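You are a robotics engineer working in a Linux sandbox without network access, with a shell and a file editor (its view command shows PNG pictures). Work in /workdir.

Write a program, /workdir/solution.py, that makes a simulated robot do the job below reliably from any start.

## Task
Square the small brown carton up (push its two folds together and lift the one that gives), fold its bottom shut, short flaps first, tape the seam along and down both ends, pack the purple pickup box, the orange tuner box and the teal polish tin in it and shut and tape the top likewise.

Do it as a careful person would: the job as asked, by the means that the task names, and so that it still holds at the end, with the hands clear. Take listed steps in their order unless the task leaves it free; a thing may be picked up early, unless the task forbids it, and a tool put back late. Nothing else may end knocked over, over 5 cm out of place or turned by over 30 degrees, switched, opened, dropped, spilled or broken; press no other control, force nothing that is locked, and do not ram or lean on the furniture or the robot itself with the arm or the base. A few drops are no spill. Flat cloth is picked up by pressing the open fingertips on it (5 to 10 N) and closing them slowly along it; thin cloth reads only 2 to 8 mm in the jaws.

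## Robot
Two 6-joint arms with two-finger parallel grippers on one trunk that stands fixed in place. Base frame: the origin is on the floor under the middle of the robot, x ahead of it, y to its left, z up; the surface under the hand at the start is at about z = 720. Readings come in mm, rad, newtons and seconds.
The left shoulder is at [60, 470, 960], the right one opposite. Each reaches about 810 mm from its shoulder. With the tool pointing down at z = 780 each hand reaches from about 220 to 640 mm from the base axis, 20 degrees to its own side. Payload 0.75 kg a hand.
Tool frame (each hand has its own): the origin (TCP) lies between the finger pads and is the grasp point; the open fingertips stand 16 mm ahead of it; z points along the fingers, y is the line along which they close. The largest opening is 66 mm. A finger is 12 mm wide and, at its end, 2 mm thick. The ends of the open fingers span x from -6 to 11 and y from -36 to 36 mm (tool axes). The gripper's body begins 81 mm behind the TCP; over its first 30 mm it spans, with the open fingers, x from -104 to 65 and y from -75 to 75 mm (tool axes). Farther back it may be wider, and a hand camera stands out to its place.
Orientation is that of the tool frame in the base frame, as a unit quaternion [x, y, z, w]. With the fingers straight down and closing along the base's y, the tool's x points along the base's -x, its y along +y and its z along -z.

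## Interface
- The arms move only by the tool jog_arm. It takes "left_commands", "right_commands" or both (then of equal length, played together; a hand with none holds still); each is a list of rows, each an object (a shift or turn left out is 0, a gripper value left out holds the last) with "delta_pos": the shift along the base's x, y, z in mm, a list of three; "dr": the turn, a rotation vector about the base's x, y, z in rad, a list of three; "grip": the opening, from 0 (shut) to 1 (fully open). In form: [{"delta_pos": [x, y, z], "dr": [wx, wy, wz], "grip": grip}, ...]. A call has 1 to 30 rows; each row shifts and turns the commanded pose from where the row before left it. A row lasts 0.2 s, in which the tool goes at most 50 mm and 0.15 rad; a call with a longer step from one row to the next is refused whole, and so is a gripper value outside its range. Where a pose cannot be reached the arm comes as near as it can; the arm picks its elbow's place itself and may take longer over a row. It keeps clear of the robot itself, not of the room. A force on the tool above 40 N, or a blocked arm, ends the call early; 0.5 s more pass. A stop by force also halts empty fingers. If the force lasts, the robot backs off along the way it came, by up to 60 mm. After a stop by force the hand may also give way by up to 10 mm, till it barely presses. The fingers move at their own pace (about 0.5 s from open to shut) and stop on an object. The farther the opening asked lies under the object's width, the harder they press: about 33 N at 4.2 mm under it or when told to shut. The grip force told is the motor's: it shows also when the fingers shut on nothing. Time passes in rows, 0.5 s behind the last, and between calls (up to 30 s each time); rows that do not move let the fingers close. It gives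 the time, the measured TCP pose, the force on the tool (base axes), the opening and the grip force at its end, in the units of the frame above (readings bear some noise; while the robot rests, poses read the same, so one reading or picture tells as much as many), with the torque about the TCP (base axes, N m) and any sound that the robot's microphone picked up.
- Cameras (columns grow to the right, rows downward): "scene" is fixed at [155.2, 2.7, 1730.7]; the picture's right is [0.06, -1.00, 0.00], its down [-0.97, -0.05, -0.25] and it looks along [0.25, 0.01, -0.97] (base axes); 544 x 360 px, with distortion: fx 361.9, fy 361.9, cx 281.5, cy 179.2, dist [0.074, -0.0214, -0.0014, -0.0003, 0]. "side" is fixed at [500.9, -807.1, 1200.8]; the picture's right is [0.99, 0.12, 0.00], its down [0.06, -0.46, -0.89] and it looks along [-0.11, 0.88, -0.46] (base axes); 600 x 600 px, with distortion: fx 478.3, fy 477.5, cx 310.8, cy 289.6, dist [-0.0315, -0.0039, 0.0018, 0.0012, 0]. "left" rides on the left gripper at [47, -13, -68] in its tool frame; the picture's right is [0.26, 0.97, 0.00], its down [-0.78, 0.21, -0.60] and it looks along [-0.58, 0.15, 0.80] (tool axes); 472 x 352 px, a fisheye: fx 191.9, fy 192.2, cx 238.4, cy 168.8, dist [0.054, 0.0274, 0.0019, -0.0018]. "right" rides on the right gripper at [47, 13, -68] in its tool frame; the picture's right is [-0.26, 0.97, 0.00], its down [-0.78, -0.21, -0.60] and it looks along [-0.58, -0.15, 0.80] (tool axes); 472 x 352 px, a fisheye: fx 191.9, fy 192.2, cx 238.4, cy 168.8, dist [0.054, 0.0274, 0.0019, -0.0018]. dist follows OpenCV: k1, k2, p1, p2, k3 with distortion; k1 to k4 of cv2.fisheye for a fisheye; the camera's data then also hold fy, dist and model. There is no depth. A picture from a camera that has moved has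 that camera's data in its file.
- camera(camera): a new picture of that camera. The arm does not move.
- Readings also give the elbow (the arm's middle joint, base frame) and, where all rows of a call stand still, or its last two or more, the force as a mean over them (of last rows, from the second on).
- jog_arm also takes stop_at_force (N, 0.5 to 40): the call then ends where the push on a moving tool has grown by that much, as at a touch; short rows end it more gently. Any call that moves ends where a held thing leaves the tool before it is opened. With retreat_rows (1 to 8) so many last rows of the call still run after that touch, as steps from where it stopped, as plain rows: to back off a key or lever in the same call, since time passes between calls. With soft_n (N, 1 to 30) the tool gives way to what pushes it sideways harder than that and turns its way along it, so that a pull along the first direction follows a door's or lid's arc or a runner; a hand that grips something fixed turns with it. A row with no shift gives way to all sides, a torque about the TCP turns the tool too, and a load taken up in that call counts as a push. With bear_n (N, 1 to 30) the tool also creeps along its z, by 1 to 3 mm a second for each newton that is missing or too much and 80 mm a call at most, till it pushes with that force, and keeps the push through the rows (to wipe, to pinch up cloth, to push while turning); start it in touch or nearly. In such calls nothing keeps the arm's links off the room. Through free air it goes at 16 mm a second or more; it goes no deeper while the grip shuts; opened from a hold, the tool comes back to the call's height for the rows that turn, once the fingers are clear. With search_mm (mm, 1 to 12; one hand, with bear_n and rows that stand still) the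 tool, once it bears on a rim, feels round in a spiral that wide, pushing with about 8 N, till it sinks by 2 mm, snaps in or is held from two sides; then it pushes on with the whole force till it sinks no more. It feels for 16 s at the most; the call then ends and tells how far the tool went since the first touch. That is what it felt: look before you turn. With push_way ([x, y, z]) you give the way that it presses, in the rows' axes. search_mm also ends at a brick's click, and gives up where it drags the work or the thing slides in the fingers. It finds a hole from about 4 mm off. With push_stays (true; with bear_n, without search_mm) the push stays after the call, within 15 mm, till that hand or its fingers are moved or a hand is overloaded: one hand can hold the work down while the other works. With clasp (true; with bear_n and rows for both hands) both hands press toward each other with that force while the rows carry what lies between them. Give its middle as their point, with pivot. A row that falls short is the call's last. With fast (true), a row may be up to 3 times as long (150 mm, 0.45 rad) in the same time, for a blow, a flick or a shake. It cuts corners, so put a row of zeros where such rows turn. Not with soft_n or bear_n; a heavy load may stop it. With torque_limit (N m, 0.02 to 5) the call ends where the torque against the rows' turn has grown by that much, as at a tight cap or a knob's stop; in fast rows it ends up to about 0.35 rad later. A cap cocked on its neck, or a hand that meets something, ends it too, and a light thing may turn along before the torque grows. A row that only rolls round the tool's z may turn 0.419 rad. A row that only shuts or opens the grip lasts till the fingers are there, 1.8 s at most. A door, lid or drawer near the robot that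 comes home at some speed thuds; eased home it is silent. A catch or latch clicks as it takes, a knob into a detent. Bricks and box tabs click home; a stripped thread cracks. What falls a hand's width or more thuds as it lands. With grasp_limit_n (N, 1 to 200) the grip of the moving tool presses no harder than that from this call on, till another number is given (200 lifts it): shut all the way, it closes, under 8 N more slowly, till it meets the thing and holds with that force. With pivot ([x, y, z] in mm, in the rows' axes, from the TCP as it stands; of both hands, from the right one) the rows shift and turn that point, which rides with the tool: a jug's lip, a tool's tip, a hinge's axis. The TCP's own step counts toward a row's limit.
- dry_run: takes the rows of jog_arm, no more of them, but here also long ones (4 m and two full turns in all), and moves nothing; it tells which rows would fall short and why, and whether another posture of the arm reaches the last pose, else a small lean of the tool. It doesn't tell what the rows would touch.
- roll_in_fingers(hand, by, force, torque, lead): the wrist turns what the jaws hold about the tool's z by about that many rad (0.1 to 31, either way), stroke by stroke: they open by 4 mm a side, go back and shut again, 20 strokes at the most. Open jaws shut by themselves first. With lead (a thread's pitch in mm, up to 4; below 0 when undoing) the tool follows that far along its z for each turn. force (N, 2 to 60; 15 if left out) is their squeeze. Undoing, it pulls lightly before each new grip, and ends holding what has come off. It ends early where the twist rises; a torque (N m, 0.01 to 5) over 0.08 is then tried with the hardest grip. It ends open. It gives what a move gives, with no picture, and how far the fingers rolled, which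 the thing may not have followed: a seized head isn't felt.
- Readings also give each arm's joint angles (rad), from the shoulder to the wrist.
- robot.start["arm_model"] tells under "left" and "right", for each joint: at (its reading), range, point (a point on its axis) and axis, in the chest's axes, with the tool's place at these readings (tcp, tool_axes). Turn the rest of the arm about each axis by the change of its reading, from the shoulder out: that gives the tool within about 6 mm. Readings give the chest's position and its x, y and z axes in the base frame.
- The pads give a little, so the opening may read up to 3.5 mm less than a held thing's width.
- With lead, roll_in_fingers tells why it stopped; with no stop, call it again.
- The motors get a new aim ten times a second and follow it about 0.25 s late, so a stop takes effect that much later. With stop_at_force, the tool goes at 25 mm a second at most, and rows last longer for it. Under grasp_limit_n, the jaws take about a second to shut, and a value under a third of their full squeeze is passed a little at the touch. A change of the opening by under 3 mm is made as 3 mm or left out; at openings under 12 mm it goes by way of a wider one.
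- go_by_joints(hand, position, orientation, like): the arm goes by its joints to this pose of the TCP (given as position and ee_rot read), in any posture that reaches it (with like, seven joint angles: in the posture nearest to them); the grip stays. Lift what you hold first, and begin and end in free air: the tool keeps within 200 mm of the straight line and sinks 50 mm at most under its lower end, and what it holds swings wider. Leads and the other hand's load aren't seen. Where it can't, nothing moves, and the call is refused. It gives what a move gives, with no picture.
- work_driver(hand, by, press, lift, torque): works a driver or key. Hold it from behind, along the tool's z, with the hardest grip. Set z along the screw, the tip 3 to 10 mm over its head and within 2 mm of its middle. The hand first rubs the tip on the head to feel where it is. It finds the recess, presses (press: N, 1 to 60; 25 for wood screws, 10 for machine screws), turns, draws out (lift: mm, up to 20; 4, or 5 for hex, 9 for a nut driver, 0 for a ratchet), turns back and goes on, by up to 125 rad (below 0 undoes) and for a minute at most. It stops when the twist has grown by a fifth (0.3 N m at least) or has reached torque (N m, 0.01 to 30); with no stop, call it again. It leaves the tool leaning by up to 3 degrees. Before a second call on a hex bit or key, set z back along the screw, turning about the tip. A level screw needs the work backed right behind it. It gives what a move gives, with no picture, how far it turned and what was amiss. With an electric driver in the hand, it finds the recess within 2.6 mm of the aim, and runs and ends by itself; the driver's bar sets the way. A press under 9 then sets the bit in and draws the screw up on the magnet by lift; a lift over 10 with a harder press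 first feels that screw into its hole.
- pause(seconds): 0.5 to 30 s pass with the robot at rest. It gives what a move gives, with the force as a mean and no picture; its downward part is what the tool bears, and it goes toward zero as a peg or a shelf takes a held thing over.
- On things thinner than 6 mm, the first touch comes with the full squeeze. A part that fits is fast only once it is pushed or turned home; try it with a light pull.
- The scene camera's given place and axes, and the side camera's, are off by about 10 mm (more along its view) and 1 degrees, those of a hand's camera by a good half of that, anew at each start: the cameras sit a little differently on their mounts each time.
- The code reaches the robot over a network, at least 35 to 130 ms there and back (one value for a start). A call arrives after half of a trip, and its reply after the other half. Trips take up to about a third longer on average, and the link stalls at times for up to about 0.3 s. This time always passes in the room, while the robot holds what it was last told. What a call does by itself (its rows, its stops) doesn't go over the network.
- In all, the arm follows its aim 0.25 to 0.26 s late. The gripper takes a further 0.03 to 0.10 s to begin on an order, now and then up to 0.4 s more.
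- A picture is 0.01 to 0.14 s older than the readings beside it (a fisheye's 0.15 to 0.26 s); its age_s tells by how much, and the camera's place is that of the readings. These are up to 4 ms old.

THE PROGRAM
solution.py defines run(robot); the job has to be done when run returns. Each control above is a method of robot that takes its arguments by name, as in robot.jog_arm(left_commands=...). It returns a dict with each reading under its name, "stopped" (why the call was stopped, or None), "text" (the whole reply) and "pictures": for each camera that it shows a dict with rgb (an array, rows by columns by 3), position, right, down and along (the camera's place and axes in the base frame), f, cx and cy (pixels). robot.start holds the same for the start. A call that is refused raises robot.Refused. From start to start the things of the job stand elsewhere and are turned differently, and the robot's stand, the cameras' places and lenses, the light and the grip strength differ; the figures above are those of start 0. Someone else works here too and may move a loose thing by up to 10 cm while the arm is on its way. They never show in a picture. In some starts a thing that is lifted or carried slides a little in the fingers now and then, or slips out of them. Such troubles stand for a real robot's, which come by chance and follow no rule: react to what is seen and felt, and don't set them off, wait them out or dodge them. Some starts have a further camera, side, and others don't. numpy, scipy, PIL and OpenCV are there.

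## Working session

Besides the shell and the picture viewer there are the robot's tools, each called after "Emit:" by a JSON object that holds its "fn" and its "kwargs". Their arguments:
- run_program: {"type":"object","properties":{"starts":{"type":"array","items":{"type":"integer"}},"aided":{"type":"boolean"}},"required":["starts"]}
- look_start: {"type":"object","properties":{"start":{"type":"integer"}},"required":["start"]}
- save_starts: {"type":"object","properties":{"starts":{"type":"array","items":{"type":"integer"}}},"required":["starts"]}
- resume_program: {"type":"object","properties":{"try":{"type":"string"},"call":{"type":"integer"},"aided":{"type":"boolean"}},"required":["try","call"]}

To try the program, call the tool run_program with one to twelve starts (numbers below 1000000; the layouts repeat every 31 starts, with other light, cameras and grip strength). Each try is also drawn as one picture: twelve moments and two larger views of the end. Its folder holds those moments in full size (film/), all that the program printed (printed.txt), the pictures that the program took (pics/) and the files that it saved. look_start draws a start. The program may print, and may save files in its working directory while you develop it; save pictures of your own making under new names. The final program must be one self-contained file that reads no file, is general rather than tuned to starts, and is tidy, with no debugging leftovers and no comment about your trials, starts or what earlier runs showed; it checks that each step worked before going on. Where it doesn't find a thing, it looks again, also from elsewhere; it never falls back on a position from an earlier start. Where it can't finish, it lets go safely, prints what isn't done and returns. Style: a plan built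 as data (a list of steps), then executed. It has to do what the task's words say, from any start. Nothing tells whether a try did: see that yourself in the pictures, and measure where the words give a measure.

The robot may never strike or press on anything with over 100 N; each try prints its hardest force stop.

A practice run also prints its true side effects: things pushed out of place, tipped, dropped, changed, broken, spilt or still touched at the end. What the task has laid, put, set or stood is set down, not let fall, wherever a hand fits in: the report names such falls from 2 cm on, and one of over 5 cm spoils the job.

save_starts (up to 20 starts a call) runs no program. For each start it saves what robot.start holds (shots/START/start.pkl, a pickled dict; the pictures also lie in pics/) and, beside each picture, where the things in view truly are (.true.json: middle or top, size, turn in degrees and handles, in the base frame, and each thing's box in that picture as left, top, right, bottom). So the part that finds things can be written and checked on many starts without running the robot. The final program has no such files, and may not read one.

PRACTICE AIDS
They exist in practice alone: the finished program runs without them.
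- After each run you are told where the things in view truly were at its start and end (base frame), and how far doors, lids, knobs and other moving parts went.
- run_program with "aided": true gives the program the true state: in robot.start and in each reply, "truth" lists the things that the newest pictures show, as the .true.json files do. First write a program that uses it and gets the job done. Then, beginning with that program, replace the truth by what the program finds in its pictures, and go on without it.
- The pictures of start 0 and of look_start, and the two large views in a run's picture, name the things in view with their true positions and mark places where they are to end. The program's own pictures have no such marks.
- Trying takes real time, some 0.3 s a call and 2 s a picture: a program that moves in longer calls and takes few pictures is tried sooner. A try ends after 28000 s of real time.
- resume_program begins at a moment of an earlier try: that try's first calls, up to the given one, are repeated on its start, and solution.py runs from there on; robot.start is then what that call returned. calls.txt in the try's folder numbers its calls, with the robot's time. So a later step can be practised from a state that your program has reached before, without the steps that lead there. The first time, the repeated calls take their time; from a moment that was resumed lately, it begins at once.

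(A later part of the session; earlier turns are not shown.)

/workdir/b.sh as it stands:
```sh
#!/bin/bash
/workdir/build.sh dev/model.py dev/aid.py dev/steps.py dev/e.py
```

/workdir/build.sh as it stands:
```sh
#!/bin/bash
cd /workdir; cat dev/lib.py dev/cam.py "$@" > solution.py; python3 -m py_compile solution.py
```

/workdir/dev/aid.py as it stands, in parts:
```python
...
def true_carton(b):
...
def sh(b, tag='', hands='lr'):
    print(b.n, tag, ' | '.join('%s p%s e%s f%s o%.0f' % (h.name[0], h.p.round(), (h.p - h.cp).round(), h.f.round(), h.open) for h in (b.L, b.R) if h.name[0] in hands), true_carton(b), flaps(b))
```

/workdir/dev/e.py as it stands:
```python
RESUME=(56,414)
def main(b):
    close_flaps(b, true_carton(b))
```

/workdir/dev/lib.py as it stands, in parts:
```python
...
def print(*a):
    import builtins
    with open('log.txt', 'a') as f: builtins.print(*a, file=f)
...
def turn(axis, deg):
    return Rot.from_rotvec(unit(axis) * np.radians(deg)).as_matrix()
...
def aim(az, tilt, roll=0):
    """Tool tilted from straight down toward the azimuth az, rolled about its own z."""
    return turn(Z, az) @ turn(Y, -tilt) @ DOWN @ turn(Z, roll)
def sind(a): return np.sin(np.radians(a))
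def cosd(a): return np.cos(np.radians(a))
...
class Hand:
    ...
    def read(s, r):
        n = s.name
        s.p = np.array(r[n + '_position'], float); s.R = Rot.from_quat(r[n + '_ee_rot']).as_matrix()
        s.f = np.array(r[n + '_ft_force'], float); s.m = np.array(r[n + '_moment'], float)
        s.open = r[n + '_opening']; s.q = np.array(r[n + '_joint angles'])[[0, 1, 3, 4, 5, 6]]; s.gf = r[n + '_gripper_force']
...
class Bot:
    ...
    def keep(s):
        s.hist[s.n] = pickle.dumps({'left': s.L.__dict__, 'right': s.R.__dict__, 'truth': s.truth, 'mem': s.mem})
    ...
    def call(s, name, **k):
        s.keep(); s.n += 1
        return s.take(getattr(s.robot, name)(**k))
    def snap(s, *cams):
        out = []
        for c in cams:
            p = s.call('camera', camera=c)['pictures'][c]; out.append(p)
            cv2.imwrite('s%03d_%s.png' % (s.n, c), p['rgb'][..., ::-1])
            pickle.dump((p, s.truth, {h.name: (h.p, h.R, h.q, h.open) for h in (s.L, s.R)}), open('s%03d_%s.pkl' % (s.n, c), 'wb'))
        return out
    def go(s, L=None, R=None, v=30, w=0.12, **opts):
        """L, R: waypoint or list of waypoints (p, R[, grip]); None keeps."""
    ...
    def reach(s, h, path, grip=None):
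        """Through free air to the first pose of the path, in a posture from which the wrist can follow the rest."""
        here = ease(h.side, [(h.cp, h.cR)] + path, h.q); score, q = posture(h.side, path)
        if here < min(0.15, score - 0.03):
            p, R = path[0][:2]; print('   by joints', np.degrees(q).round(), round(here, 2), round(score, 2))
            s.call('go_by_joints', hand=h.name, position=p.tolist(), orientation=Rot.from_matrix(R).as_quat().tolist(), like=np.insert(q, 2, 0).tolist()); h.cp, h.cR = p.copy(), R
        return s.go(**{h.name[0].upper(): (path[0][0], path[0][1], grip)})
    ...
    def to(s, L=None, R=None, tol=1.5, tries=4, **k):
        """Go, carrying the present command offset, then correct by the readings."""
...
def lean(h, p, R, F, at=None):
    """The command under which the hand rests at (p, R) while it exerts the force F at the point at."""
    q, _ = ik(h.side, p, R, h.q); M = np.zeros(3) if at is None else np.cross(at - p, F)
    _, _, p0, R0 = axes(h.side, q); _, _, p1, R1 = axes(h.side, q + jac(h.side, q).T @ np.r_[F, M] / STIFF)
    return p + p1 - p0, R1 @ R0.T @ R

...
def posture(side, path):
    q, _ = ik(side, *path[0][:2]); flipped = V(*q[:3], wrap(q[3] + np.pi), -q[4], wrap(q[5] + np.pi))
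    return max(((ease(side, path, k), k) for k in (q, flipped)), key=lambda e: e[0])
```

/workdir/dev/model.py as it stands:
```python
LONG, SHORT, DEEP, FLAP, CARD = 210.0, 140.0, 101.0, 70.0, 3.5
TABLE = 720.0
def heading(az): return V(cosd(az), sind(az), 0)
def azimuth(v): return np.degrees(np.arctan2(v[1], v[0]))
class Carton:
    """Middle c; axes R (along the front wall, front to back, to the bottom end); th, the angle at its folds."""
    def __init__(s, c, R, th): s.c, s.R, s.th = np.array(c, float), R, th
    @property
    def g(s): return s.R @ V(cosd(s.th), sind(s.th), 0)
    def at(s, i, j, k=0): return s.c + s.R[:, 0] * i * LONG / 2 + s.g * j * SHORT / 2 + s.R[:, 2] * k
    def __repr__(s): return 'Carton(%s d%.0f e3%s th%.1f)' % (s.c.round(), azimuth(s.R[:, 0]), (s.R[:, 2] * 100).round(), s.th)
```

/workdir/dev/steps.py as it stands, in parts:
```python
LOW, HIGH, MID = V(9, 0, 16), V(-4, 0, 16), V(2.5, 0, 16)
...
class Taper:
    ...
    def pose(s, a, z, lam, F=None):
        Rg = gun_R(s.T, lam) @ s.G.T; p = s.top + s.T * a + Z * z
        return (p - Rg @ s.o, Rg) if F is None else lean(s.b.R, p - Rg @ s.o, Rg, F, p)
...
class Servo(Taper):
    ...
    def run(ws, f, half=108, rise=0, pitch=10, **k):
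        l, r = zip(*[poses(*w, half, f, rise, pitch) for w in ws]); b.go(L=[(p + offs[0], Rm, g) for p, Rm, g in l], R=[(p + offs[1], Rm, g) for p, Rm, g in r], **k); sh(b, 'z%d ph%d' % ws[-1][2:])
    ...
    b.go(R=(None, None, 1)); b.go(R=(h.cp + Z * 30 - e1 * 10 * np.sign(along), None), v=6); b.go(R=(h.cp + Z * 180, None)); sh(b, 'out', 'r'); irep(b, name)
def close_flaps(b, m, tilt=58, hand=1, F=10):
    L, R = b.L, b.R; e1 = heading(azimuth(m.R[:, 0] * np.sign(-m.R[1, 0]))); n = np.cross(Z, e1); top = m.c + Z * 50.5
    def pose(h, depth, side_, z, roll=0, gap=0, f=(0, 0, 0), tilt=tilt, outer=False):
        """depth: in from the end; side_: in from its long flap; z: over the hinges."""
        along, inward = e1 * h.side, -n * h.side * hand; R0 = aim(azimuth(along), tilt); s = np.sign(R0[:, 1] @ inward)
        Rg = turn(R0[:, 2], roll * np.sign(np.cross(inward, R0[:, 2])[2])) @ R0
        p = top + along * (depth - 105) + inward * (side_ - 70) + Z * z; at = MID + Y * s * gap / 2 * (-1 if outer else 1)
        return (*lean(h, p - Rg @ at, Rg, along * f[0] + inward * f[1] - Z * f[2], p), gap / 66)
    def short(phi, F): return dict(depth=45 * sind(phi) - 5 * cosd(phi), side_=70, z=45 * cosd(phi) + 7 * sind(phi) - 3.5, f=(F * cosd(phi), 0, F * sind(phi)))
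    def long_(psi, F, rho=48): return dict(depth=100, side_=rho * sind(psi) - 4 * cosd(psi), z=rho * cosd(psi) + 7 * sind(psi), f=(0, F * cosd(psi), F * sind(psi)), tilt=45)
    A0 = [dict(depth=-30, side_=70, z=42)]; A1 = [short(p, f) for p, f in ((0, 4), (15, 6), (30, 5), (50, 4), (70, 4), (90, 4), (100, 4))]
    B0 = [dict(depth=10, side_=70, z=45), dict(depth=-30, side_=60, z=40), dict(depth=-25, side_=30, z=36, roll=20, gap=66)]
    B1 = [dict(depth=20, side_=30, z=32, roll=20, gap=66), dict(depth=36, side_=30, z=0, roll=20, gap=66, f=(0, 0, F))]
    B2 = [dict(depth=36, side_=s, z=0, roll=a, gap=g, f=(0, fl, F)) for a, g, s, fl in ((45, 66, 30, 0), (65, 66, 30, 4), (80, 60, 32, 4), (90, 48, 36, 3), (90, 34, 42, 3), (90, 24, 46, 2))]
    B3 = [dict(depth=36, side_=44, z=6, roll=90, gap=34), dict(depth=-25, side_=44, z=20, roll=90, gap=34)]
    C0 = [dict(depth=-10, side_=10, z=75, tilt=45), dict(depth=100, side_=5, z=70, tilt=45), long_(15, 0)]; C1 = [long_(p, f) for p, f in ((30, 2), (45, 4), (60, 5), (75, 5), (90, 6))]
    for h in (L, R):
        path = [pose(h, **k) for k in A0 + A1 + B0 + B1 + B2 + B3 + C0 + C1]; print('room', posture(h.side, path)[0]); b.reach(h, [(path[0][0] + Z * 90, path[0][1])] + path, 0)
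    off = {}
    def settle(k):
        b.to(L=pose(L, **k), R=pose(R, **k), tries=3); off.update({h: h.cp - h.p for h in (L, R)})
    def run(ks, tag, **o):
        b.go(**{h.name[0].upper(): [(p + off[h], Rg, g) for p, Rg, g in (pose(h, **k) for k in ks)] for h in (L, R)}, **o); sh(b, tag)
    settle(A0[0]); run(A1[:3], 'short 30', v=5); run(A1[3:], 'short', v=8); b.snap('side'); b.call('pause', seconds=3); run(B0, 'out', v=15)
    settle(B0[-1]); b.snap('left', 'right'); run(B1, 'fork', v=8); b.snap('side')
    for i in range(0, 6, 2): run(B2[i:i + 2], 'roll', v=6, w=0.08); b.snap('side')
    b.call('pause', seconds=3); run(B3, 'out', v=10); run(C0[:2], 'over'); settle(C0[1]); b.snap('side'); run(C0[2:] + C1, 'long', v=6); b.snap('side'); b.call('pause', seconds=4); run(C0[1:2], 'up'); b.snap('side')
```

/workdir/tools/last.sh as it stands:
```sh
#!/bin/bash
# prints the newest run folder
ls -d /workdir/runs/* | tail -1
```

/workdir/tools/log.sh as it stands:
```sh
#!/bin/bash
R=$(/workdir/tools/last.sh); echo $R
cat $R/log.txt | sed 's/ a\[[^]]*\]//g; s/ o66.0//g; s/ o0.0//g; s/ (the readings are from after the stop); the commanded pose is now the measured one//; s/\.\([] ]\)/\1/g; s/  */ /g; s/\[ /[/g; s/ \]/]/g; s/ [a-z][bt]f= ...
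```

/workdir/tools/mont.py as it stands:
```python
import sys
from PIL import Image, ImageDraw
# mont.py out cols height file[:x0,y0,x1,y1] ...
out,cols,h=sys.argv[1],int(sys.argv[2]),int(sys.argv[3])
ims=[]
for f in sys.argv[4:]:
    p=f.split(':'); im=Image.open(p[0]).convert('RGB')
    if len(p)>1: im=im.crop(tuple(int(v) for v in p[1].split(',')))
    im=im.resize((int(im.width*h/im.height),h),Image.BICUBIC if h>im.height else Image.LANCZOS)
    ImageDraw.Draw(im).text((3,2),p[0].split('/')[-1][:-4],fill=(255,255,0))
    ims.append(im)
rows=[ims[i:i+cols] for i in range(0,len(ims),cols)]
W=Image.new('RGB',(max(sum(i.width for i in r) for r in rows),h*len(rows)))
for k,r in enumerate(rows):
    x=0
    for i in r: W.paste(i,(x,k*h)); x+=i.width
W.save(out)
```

View /workdir/view/m.png

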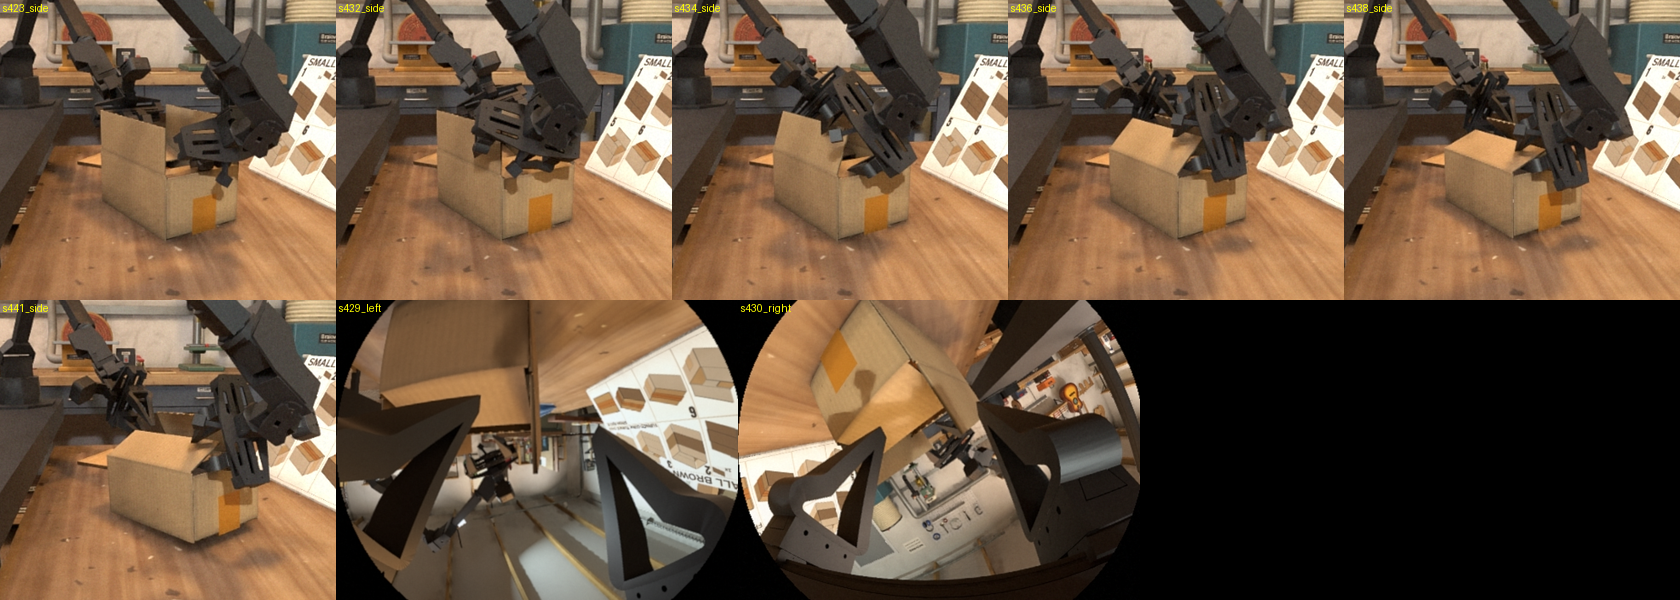

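```bash
cd /workdir
sed -i "s/| awk/| sed -E 's\/ [kflr]b=90\/\/g' | awk/" tools/log.sh
python3 - <<'E'
s=open('/workdir/dev/steps.py').read()
a=s.index("    B2 = [dict"); c=s.index("    C0 = [dict")
s=s[:a]+"""    B2 = [dict(depth=d, side_=s, z=0, roll=a, gap=g, f=(0, fl, F)) for a, g, s, fl, d in ((45, 66, 30, 2, 36), (62, 66, 32, 5, 36), (75, 60, 38, 5, 33), (85, 50, 44, 5, 30), (85, 42, 48, 4, 27), (85, 40, 50, 4, 27))]
    B3 = [dict(depth=27, side_=50, z=4, roll=80, gap=66, f=(0, 0, 2)), dict(depth=-25, side_=50, z=14, roll=80, gap=66)]
"""+s[c:]
s=s.replace("for i in range(0, 6, 2): run(B2[i:i + 2], 'roll', v=6, w=0.08); b.snap('side')","""keep = dict(off)
    for i in (slice(0, 2), slice(2, 4), slice(4, 5), slice(5, 6)):
        run(B2[i], 'roll', v=6, w=0.08)
        for h in (L, R): off[h] = off[h] + n * np.clip(0.7 * (pose(h, **dict(B2[i][-1], f=(0, 0, 0)))[0] - h.p) @ n, -10, 10)
    b.snap('side'); print([(off[h] - keep[h]).round() for h in (L, R)]); off.update(keep)""")
s=s.replace("run(B3, 'out', v=10)","run(B3[:1], 'loose', v=6); run(B3[1:], 'out', v=10)").replace("tilt=58, hand=1","tilt=54, hand=1").replace("R0 = aim(azimuth(along), tilt); s = np","R0 = aim(azimuth(along) - 8 * (h is L), tilt); s = np")
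open('/workdir/dev/steps.py','w').write(s)
E
./b.sh
```

```text
(no output)
```

Emit:
{"fn": "resume_program", "kwargs": {"try": "056_start8", "call": 414, "aided": true}}

```text
start 8: the program ran to its end; ended at 854 s after 36 calls; force stops 0; side effects: none; picture: runs/058_start8/film.png
truly, at the start (base frame, mm): small brown carton middle [357.0, -88.0, 722.0], turned -96.0 degrees; purple pickup box middle [477.0, 131.0, 749.0], turned -122.0 degrees; small brown carton inside top [313.0, -84.0, 793.0], turned -96.0 degrees; orange tuner box middle [399.0, 186.0, 751.0], turned -129.0 degrees; teal polish tin middle [322.0, 241.0, 754.0], turned -125.0 degrees; order board middle [399.0, 186.0, 724.0], turned -125.0 degrees; small brown carton left wall middle [361.0, -53.0, 728.0], turned to 2.0 degrees (shut 90.0, open 0.0); small brown carton left bottom flap middle [279.0, -45.0, 728.0], turned to 0.0 degrees (shut 90.0, open 0.0); small brown carton front bottom flap middle [271.0, -79.0, 722.0], turned to 0.0 degrees (shut 90.0, open 0.0); small brown carton left top flap middle [443.0, -62.0, 728.0], turned to 0.0 degrees (shut 90.0, open 0.0); small brown carton front top flap middle [443.0, -98.0, 722.0], turned to 0.0 degrees (shut 90.0, open 0.0); small brown carton back wall middle [342.0, -227.0, 731.0], turned to 178.0 degrees (shut 90.0, open 0.0); small brown carton back bottom flap middle [256.0, -218.0, 731.0], turned to 0.0 degrees (shut 90.0, open 0.0); small brown carton back top flap middle [428.0, -237.0, 731.0], turned to 0.0 degrees (shut 90.0, open 0.0); small brown carton right wall middle [338.0, -263.0, 724.0], turned to 2.0 degrees (shut 90.0, open 0.0); small brown carton right bottom flap middle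 [256.0, -254.0, 724.0], turned to -0.0 degrees (shut 90.0, open 0.0)
truly, at the end (base frame, mm): small brown carton middle [442.0, -59.0, 772.0], turned -72.0 degrees; purple pickup box middle [391.0, -135.0, 747.0], turned -163.0 degrees; small brown carton inside top [374.0, -81.0, 728.0], turned -72.0 degrees; orange tuner box middle [367.0, -25.0, 750.0], turned -162.0 degrees; teal polish tin middle [403.0, -69.0, 748.0], turned -165.0 degrees; small brown carton front top flap middle [431.0, -63.0, 857.0], turned to 19.6 degrees (shut 90.0, open 0.0); small brown carton back top flap middle [320.0, -98.0, 855.0], turned to 25.9 degrees (shut 90.0, open 0.0); small brown carton right top flap middle [395.0, -149.0, 824.0], turned to 82.9 degrees (shut 90.0, open 0.0); small brown carton right wall middle [406.0, -183.0, 772.0], turned to 90.0 degrees (shut 90.0, open 0.0); small brown carton left top flap middle [352.0, -13.0, 823.0], turned to 83.4 degrees (shut 90.0, open 0.0); small brown carton back wall middle [305.0, -103.0, 772.0], turned to 90.0 degrees (shut 90.0, open 0.0); small brown carton front bottom flap middle [408.0, -70.0, 722.0], turned to 90.0 degrees (shut 90.0, open 0.0); small brown carton right bottom flap middle [395.0, -149.0, 725.0], turned to 89.7 degrees (shut 90.0, open 0.0); small brown carton back bottom flap middle [339.0, -92.0, 722.0], turned to 90.0 degrees (shut 90.0, open 0.0); small brown carton left wall middle [341.0, 21.0, 772.0], turned to 90.0 degrees (shut 90.0, open 0.0); small brown carton left bottom flap middle [352.0, -13.0, 725.0], turned to 89.7 degrees (shut 90.0, open 0.0)
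truly, parts that move: small brown carton left wall turns from 90 (shut) to 0 (open) degrees: 2 at the start, 2 to 90.1 on the way, 90 at the end; small brown carton left bottom flap turns from 90 (shut) to 0 (open) degrees: 0 at the start, 0 to 89.8 on the way, 89.7 at the end; small brown carton front bottom flap turns from 90 (shut) to 0 (open) degrees: 0 at the start, 0 to 90.1 on the way, 90 at the end; small brown carton left top flap turns from 90 (shut) to 0 (open) degrees: 0 at the start, 0 to 111.4 on the way, 83.4 at the end; small brown carton front top flap turns from 90 (shut) to 0 (open) degrees: 0 at the start, 0 to 39.2 on the way, 19.6 at the end; small brown carton back wall turns from 90 (shut) to 0 (open) degrees: 178 at the start, 89.9 to 178 on the way, 90 at the end; small brown carton back bottom flap turns from 90 (shut) to 0 (open) degrees: 0 at the start, 0 to 90.1 on the way, 90 at the end; small brown carton back top flap turns from 90 (shut) to 0 (open) degrees: 0 at the start, 0 to 53.6 on the way, 25.9 at the end
```

```bash
cd /workdir; tools/log.sh; R=$(tools/last.sh); python3 tools/mont.py view/m.png 6 260 $(for f in $R/s*side.png; do echo $f:130,120,500,450; done)
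```

```text
/workdir/runs/058_start8

room 0.3023704162185116
 by joints [52 13 108 -112 -17 101] -0.51 0.3
room 0.42200324550177937
421 short 30 l p[366 -27 872] e[-1 6 -9] f[-3 6 4] o0 | r p[455 -212 861] e[12 -17 -3] f[6 -4 1] o0 Carton([410 -117 772] d-64 e3[0 0 -100] th89.6) lt=30 rt=18
422 short l p[378 -50 827] e[-1 3 -3] f[-1 0 5] o0 | r p[439 -184 828] e[1 2 10] f[-2 0 6] o0 Carton([410 -117 772] d-64 e3[0 0 -100] th89.6) lt=107 rt=97
425 out l p[412 32 880] e[-4 5 -8] f[-2 1 0] o66 | r p[405 -268 870] e[1 2 -3] f[4 1 -2] o66 Carton([410 -117 772] d-64 e3[0 0 -100] th89.6) lt=62 rt=56
431 fork l p[442 -17 835] e[-0 2 -1] f[-2 3 8] o66 | r p[382 -220 847] e[6 1 10] f[1 1 6] o66 Carton([410 -117 772] d-64 e3[0 0 -100] th89.6) lt=111 rt=81
433 roll l p[423 -39 848] e[18 10 -1] f[3 0 9] o65 | r p[395 -207 856] e[-1 -4 3] f[-7 -6 3] o66 Carton([410 -117 772] d-64 e3[-0 0 -100] th89.6) kt=18 ft=10 lt=104 rt=85
434 roll l p[427 -24 846] e[46 25 1] f[13 -5 4] o56 | r p[406 -189 854] e[-18 10 6] f[-15 -3 6] o52 Carton([419 -101 772] d-60 e3[0 0 -100] th90.1) kt=28 ft=25 lt=104 rt=83
435 roll l p[422 -21 846] e[51 26 4] f[12 -4 5] o56 | r p[424 -190 850] e[-11 10 5] f[-9 -1 3] o42 Carton([413 -97 772] d-62 e3[0 0 -100] th90.1) kt=51 ft=28 lt=104 rt=87
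436 roll l p[419 -21 846] e[59 30 4] f[12 0 6] o56 | r p[425 -189 849] e[-11 11 5] f[-9 0 4] o40 Carton([412 -97 772] d-61 e3[0 0 -100] th90.1) kt=53 ft=28 lt=104 rt=87
[array([-24., -12., 0]), array([5., 3., 0])]
439 loose l p[408 -34 858] e[5 11 -15] f[1 3 -1] o66 | r p[423 -196 858] e[1 -1 -7] f[4 0 -2] o66 Carton([398 -107 774] d-64 e3[2 1 -100] th90.1) kt=27 ft=23 lt=98 rt=83
440 out l p[380 3 868] e[-1 2 -20] f[3 -2 -2] o66 | r p[445 -240 873] e[-1 0 -5] f[-0 0 -1] o66 Carton([366 -83 772] d-68 e3[0 0 -100] th90.1) kt=26 ft=17 lt=84 rt=83
441 over l p[466 -75 906] e[-3 2 -14] f[-4 4 -0] o10 | r p[364 -160 905] e[3 0 -6] f[4 2 -2] o0 Carton([373 -80 772] d-72 e3[0 0 -100] th90.1) kt=26 ft=10 lt=84 rt=83
446 long l p[435 -92 870] e[10 -1 26] f[-4 10 20] o0 | r p[391 -146 843] e[1 -3 4] f[-3 -1 1] o0 Carton([373 -81 772] d-72 e3[0 0 -100] th90.0) kt=26 ft=30 lt=84 rt=84
449 up l p[464 -72 894] e[-3 4 -28] f[1 -0 -1] o0 | r p[359 -157 907] e[5 0 -3] f[4 1 -1] o0 Carton([374 -81 772] d-72 e3[0 0 -100] th90.0) kt=26 ft=20 lt=83 rt=83
```

View /workdir/view/m.png

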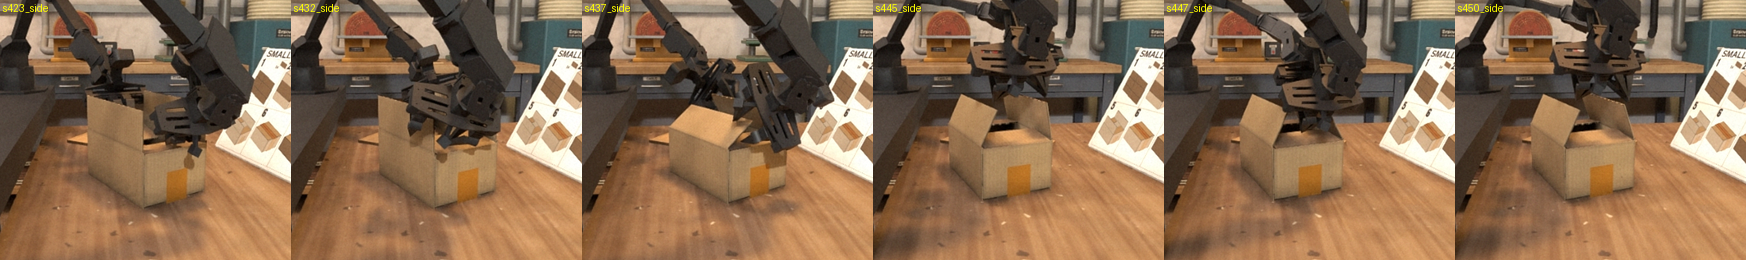

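```bash
cd /workdir
python3 - <<'E'
s=open('/workdir/dev/steps.py').read()
s=s[:s.index('def close_flaps')]+'''def close_flaps(b, m, hand=1, F=8):
    L, R = b.L, b.R; G = {}
    def look():
        m = true_carton(b); e1 = heading(azimuth(m.R[:, 0] * np.sign(-m.R[1, 0]))); G.update(e1=e1, n=np.cross(Z, e1), top=m.c + Z * 50.5)
    def pose(h, depth, side_, z, roll=0, gap=0, f=(0, 0, 0), steep=0):
        """depth: in from the end; side_: in from its long flap; z: over the hinges."""
        along, inward = G['e1'] * h.side, -G['n'] * h.side * hand; yaw, tilt = G[h]; R0 = aim(azimuth(along) + yaw, tilt - steep); s = np.sign(R0[:, 1] @ inward)
        Rg = turn(np.cross(Z, inward), roll) @ R0
        p = G['top'] + along * (depth - 105) + inward * (side_ - 70) + Z * z; at = MID + Y * s * gap / 2
        return (*lean(h, p - Rg @ at, Rg, along * f[0] + inward * f[1] - Z * f[2], p), gap / 66)
    def short(phi, F): return dict(depth=45 * sind(phi) - 5 * cosd(phi), side_=70, z=45 * cosd(phi) + 7 * sind(phi) - 3.5, f=(F * cosd(phi), 0, F * sind(phi)))
    def long_(psi, F, rho=46): return dict(depth=100, side_=rho * sind(psi) - 4 * cosd(psi), z=rho * cosd(psi) + 7 * sind(psi), f=(0, F * cosd(psi), F * sind(psi)), steep=8)
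    A0 = [dict(depth=-30, side_=70, z=42)]; A1 = [short(p, f) for p, f in ((0, 4), (15, 6), (30, 5), (50, 4), (70, 4), (90, 4), (100, 4))]
    B0 = [dict(depth=10, side_=70, z=45), dict(depth=-30, side_=60, z=40), dict(depth=-25, side_=34, z=36, gap=66)]
    B1 = [dict(depth=22, side_=34, z=32, gap=66), dict(depth=38, side_=34, z=-4, gap=66, f=(0, 0, F))]
    B2 = [dict(depth=38, side_=s, z=-4, roll=a, gap=g, f=(0, fl, F)) for a, g, s, fl in ((25, 66, 36, 0), (40, 62, 38, 3), (52, 54, 40, 3), (62, 44, 42, 3), (70, 34, 44, 2), (72, 26, 45, 2))]
    B3 = [dict(depth=38, side_=48, z=2, roll=60, gap=60, f=(0, 0, 2)), dict(depth=-25, side_=48, z=12, roll=60, gap=60)]
    C0 = [dict(depth=-30, side_=-5, z=60, steep=8), dict(depth=100, side_=-12, z=60, steep=8)]; C1 = [long_(p, f) for p, f in ((15, 0), (30, 2), (45, 4), (60, 5), (75, 5), (90, 6))]
    look()
    for h in (L, R):
        def path(v): G[h] = v; return [pose(h, **k) for k in A0 + A1 + B0 + B1 + B2 + B3 + C0 + C1]
        sc = {v: round(min(0.3, posture(h.side, path(v))[0]) - 0.004 * abs(v[0]) - 0.002 * abs(v[1] - 54), 2) for v in [(y, t) for y in (0, -8, 8) for t in (48, 54, 60)]}; print(sc)
        way = path(max(sc, key=sc.get)); b.reach(h, [(way[0][0] + Z * 90, way[0][1])] + way, 0)
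    off = {}
    def settle(k):
        b.to(L=pose(L, **k), R=pose(R, **k), tries=3); off.update({h: h.cp - h.p for h in (L, R)})
    def run(ks, tag, gain=0, **o):
        b.go(**{h.name[0].upper(): [(p + off[h], Rg, g) for p, Rg, g in (pose(h, **k) for k in ks)] for h in (L, R)}, **o); sh(b, tag)
        for h in (L, R): off[h] = off[h] + np.clip(gain * (pose(h, **dict(ks[-1], f=(0, 0, 0)))[0] - h.p), -6, 6)
    settle(A0[0]); run(A1[:3], 'short 30', v=5); run(A1[3:], 'short', v=8); b.call('pause', seconds=3); run(B0, 'out', v=15)
    look(); settle(B0[-1]); keep = dict(off); run(B1, 'fork', 0.7, v=8); run(B1[1:], 'fork', 0.5, v=8); b.snap('side')
    for k in B2: run([k], 'roll%d' % k['roll'], 0.5, v=6, w=0.08)
    b.snap('side'); print([(off[h] - keep[h]).round() for h in (L, R)]); off.update(keep)
    b.call('pause', seconds=3); run(B3[:1], 'loose', v=6); run(B3[1:], 'out', v=10); look(); run(C0, 'over'); settle(C0[1]); b.snap('side'); run(C1[:3], 'long', 0.6, v=6); run(C1[3:], 'long', v=6); b.snap('side'); b.call('pause', seconds=4); run(C0[1:2], 'up'); b.snap('side')
'''
open('/workdir/dev/steps.py','w').write(s)
E
./b.sh
```

```text
(no output)
```

Emit:
{"fn": "resume_program", "kwargs": {"try": "056_start8", "call": 414, "aided": true}}

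```text
start 8: the program ran to its end; ended at 831 s after 24 calls; force stops 1, the hardest at 42 N; side effects: order carton back top is still touched; order carton front top is still touched; order carton left top is still touched; picture: runs/059_start8/film.png
truly, at the start (base frame, mm): small brown carton middle [357.0, -88.0, 722.0], turned -96.0 degrees; purple pickup box middle [477.0, 131.0, 749.0], turned -122.0 degrees; small brown carton inside top [313.0, -84.0, 793.0], turned -96.0 degrees; orange tuner box middle [399.0, 186.0, 751.0], turned -129.0 degrees; teal polish tin middle [322.0, 241.0, 754.0], turned -125.0 degrees; order board middle [399.0, 186.0, 724.0], turned -125.0 degrees; small brown carton left wall middle [361.0, -53.0, 728.0], turned to 2.0 degrees (shut 90.0, open 0.0); small brown carton left bottom flap middle [279.0, -45.0, 728.0], turned to 0.0 degrees (shut 90.0, open 0.0); small brown carton front bottom flap middle [271.0, -79.0, 722.0], turned to 0.0 degrees (shut 90.0, open 0.0); small brown carton left top flap middle [443.0, -62.0, 728.0], turned to 0.0 degrees (shut 90.0, open 0.0); small brown carton front top flap middle [443.0, -98.0, 722.0], turned to 0.0 degrees (shut 90.0, open 0.0); small brown carton back wall middle [342.0, -227.0, 731.0], turned to 178.0 degrees (shut 90.0, open 0.0); small brown carton back bottom flap middle [256.0, -218.0, 731.0], turned to 0.0 degrees (shut 90.0, open 0.0); small brown carton back top flap middle [428.0, -237.0, 731.0], turned to 0.0 degrees (shut 90.0, open 0.0); small brown carton right wall middle [338.0, -263.0, 724.0], turned to 2.0 degrees (shut 90.0, open 0.0); small brown carton right bottom flap middle [256.0, -254.0, 724.0], turned to -0.0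 degrees (shut 90.0, open 0.0)
truly, at the end (base frame, mm): small brown carton middle [477.0, -83.0, 772.0], turned -61.0 degrees; purple pickup box middle [440.0, -168.0, 747.0], turned -151.0 degrees; teal polish tin middle [440.0, -100.0, 748.0], turned -154.0 degrees; small brown carton right top flap middle [448.0, -180.0, 821.0], turned to 87.3 degrees (shut 90.0, open 0.0); small brown carton left top flap middle [380.0, -55.0, 821.0], turned to 86.9 degrees (shut 90.0, open 0.0); small brown carton front top flap middle [453.0, -96.0, 847.0], turned to 48.3 degrees (shut 90.0, open 0.0); small brown carton back top flap middle [376.0, -139.0, 844.0], turned to 54.1 degrees (shut 90.0, open 0.0); small brown carton right wall middle [465.0, -211.0, 772.0], turned to 89.6 degrees (shut 90.0, open 0.0); small brown carton left wall middle [362.0, -24.0, 772.0], turned to 89.6 degrees (shut 90.0, open 0.0); small brown carton back wall middle [351.0, -153.0, 772.0], turned to 90.4 degrees (shut 90.0, open 0.0); small brown carton back bottom flap middle [382.0, -136.0, 722.0], turned to 90.0 degrees (shut 90.0, open 0.0); small brown carton front bottom flap middle [445.0, -100.0, 722.0], turned to 90.0 degrees (shut 90.0, open 0.0); order board middle [399.0, 186.0, 724.0], turned -125.0 degrees; carton leaflet middle [785.0, -60.0, 853.0], turned -76.0 degrees; red tape gun middle [374.0, -553.0, 749.0], turned -29.0 degrees
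truly, parts that move: small brown carton left wall turns from 90 (shut) to 0 (open) degrees: 2 at the start, 2 to 89.7 on the way, 89.6 at the end; small brown carton left bottom flap turns from 90 (shut) to 0 (open) degrees: 0 at the start, 0 to 89.8 on the way, 89.7 at the end; small brown carton front bottom flap turns from 90 (shut) to 0 (open) degrees: 0 at the start, 0 to 90.1 on the way, 90 at the end; small brown carton left top flap turns from 90 (shut) to 0 (open) degrees: 0 at the start, 0 to 114.5 on the way, 86.9 at the end; small brown carton front top flap turns from 90 (shut) to 0 (open) degrees: 0 at the start, 0 to 48.5 on the way, 48.3 at the end; small brown carton back wall turns from 90 (shut) to 0 (open) degrees: 178 at the start, 90.4 to 178 on the way, 90.4 at the end; small brown carton back bottom flap turns from 90 (shut) to 0 (open) degrees: 0 at the start, 0 to 90.1 on the way, 90 at the end; small brown carton back top flap turns from 90 (shut) to 0 (open) degrees: 0 at the start, 0 to 54.2 on the way, 54.1 at the end
```

```bash
cd /workdir; tools/log.sh | sed 's/np.float64//g'; R=$(tools/last.sh); python3 tools/mont.py view/m.png 6 260 $(for f in $R/s*side.png; do echo $f:130,120,500,450; done)
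```

```text
/workdir/runs/059_start8

{(0, 48): (-0.41), (0, 54): (0.18), (0, 60): (0.11), (-8, 48): (-0.42), (-8, 54): (-0.09), (-8, 60): (0.14), (8, 48): (-0.78), (8, 54): (-0.83), (8, 60): (-0.45)}
 by joints [55 12 109 -125 -8 120] -1.94 0.15
{(0, 48): (-0.14), (0, 54): (-0.06), (0, 60): (-0.02), (-8, 48): (-0.08), (-8, 54): (-0.0), (-8, 60): (0.04), (8, 48): (-0.29), (8, 54): (-0.19), (8, 60): (-0.15)}
 ? ik left margin 0.77 jump 0.70 [55.5 23 113.9 -32.4 -12.6 26.9] [345 14.3 876.2]
421 short 30 l p[366 -27 872] e[-0 7 -9] f[-4 6 4] o0 | r p[452 -216 860] e[11 -15 -3] f[6 -4 0] o0 Carton([410 -117 772] d-64 e3[0 0 -100] th89.6) lt=28 rt=13
422 short l p[377 -51 828] e[-0 2 -0] f[0 1 5] o0 | r p[438 -188 828] e[1 2 12] f[-1 1 6] o0 Carton([410 -117 772] d-64 e3[0 0 -100] th89.6) lt=107 rt=97
424 out l p[406 41 870] e[-4 4 -8] f[-2 3 1] o66 | r p[406 -274 860] e[0 1 -3] f[3 -0 -2] o66 Carton([410 -117 772] d-64 e3[-0 0 -100] th89.6) lt=62 rt=56
428 fork l p[436 -11 825] e[-3 2 -1] f[-0 -0 6] o66 | r p[382 -217 836] e[6 -0 11] f[1 -0 6] o66 Carton([410 -117 772] d-64 e3[0 0 -100] th89.6) lt=114 rt=88
429 fork l p[437 -14 826] e[-3 2 -4] f[-1 2 4] o66 | r p[378 -213 831] e[3 3 11] f[-0 1 6] o66 Carton([410 -117 772] d-64 e3[0 0 -100] th89.6) lt=110 rt=99
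 ? ik left margin 0.48 jump 0.68 [49.3 39.4 92 -72.7 -9.5 58.8] [437.9 -17.1 832.2]
431 roll25 l p[439 -15 841] e[10 7 -3] f[3 0 6] o65 | r p[388 -213 843] e[3 1 11] f[-2 -1 8] o65 Carton([410 -117 772] d-64 e3[0 0 -100] th89.6) lt=108 rt=99
432 roll40 l p[424 -23 851] e[22 16 2] f[6 -0 4] o62 | r p[400 -210 849] e[1 -3 11] f[-9 -6 10] o61 Carton([411 -117 772] d-63 e3[0 0 -100] th89.6) kt=12 ft=6 lt=98 rt=94
433 roll52 l p[416 -27 856] e[25 17 9] f[0 10 13] o52 | r p[410 -207 850] e[2 -5 13] f[-10 -8 15] o52 Carton([411 -116 772] d-62 e3[-0 0 -100] th89.6) kt=26 ft=20 lt=90 rt=89
434 roll62 l p[407 -32 857] e[28 18 18] f[-6 18 23] o41 | r p[420 -203 848] e[4 -8 16] f[-12 -11 20] o42 Carton([412 -116 772] d-61 e3[0 0 -100] th89.6) kt=39 ft=34 lt=86 rt=86
435 roll70 l p[400 -36 856] e[26 15 27] f[-8 21 30] o31 | r p[425 -199 844] e[5 -8 19] f[-13 -12 22] o31 Carton([412 -117 772] d-61 e3[0 0 -100] th89.7) kt=51 ft=45 lt=87 rt=87
 ! 436 stopped in row 2 (left hand): the force on the tool passed its limit at 42 N []
 ^^^^^^^^^^^^^^^^^^^^^^^^^^^^^^^^
RuntimeError: stopped in row 2 (left hand): the force on the tool passed its limit at 42 N
```

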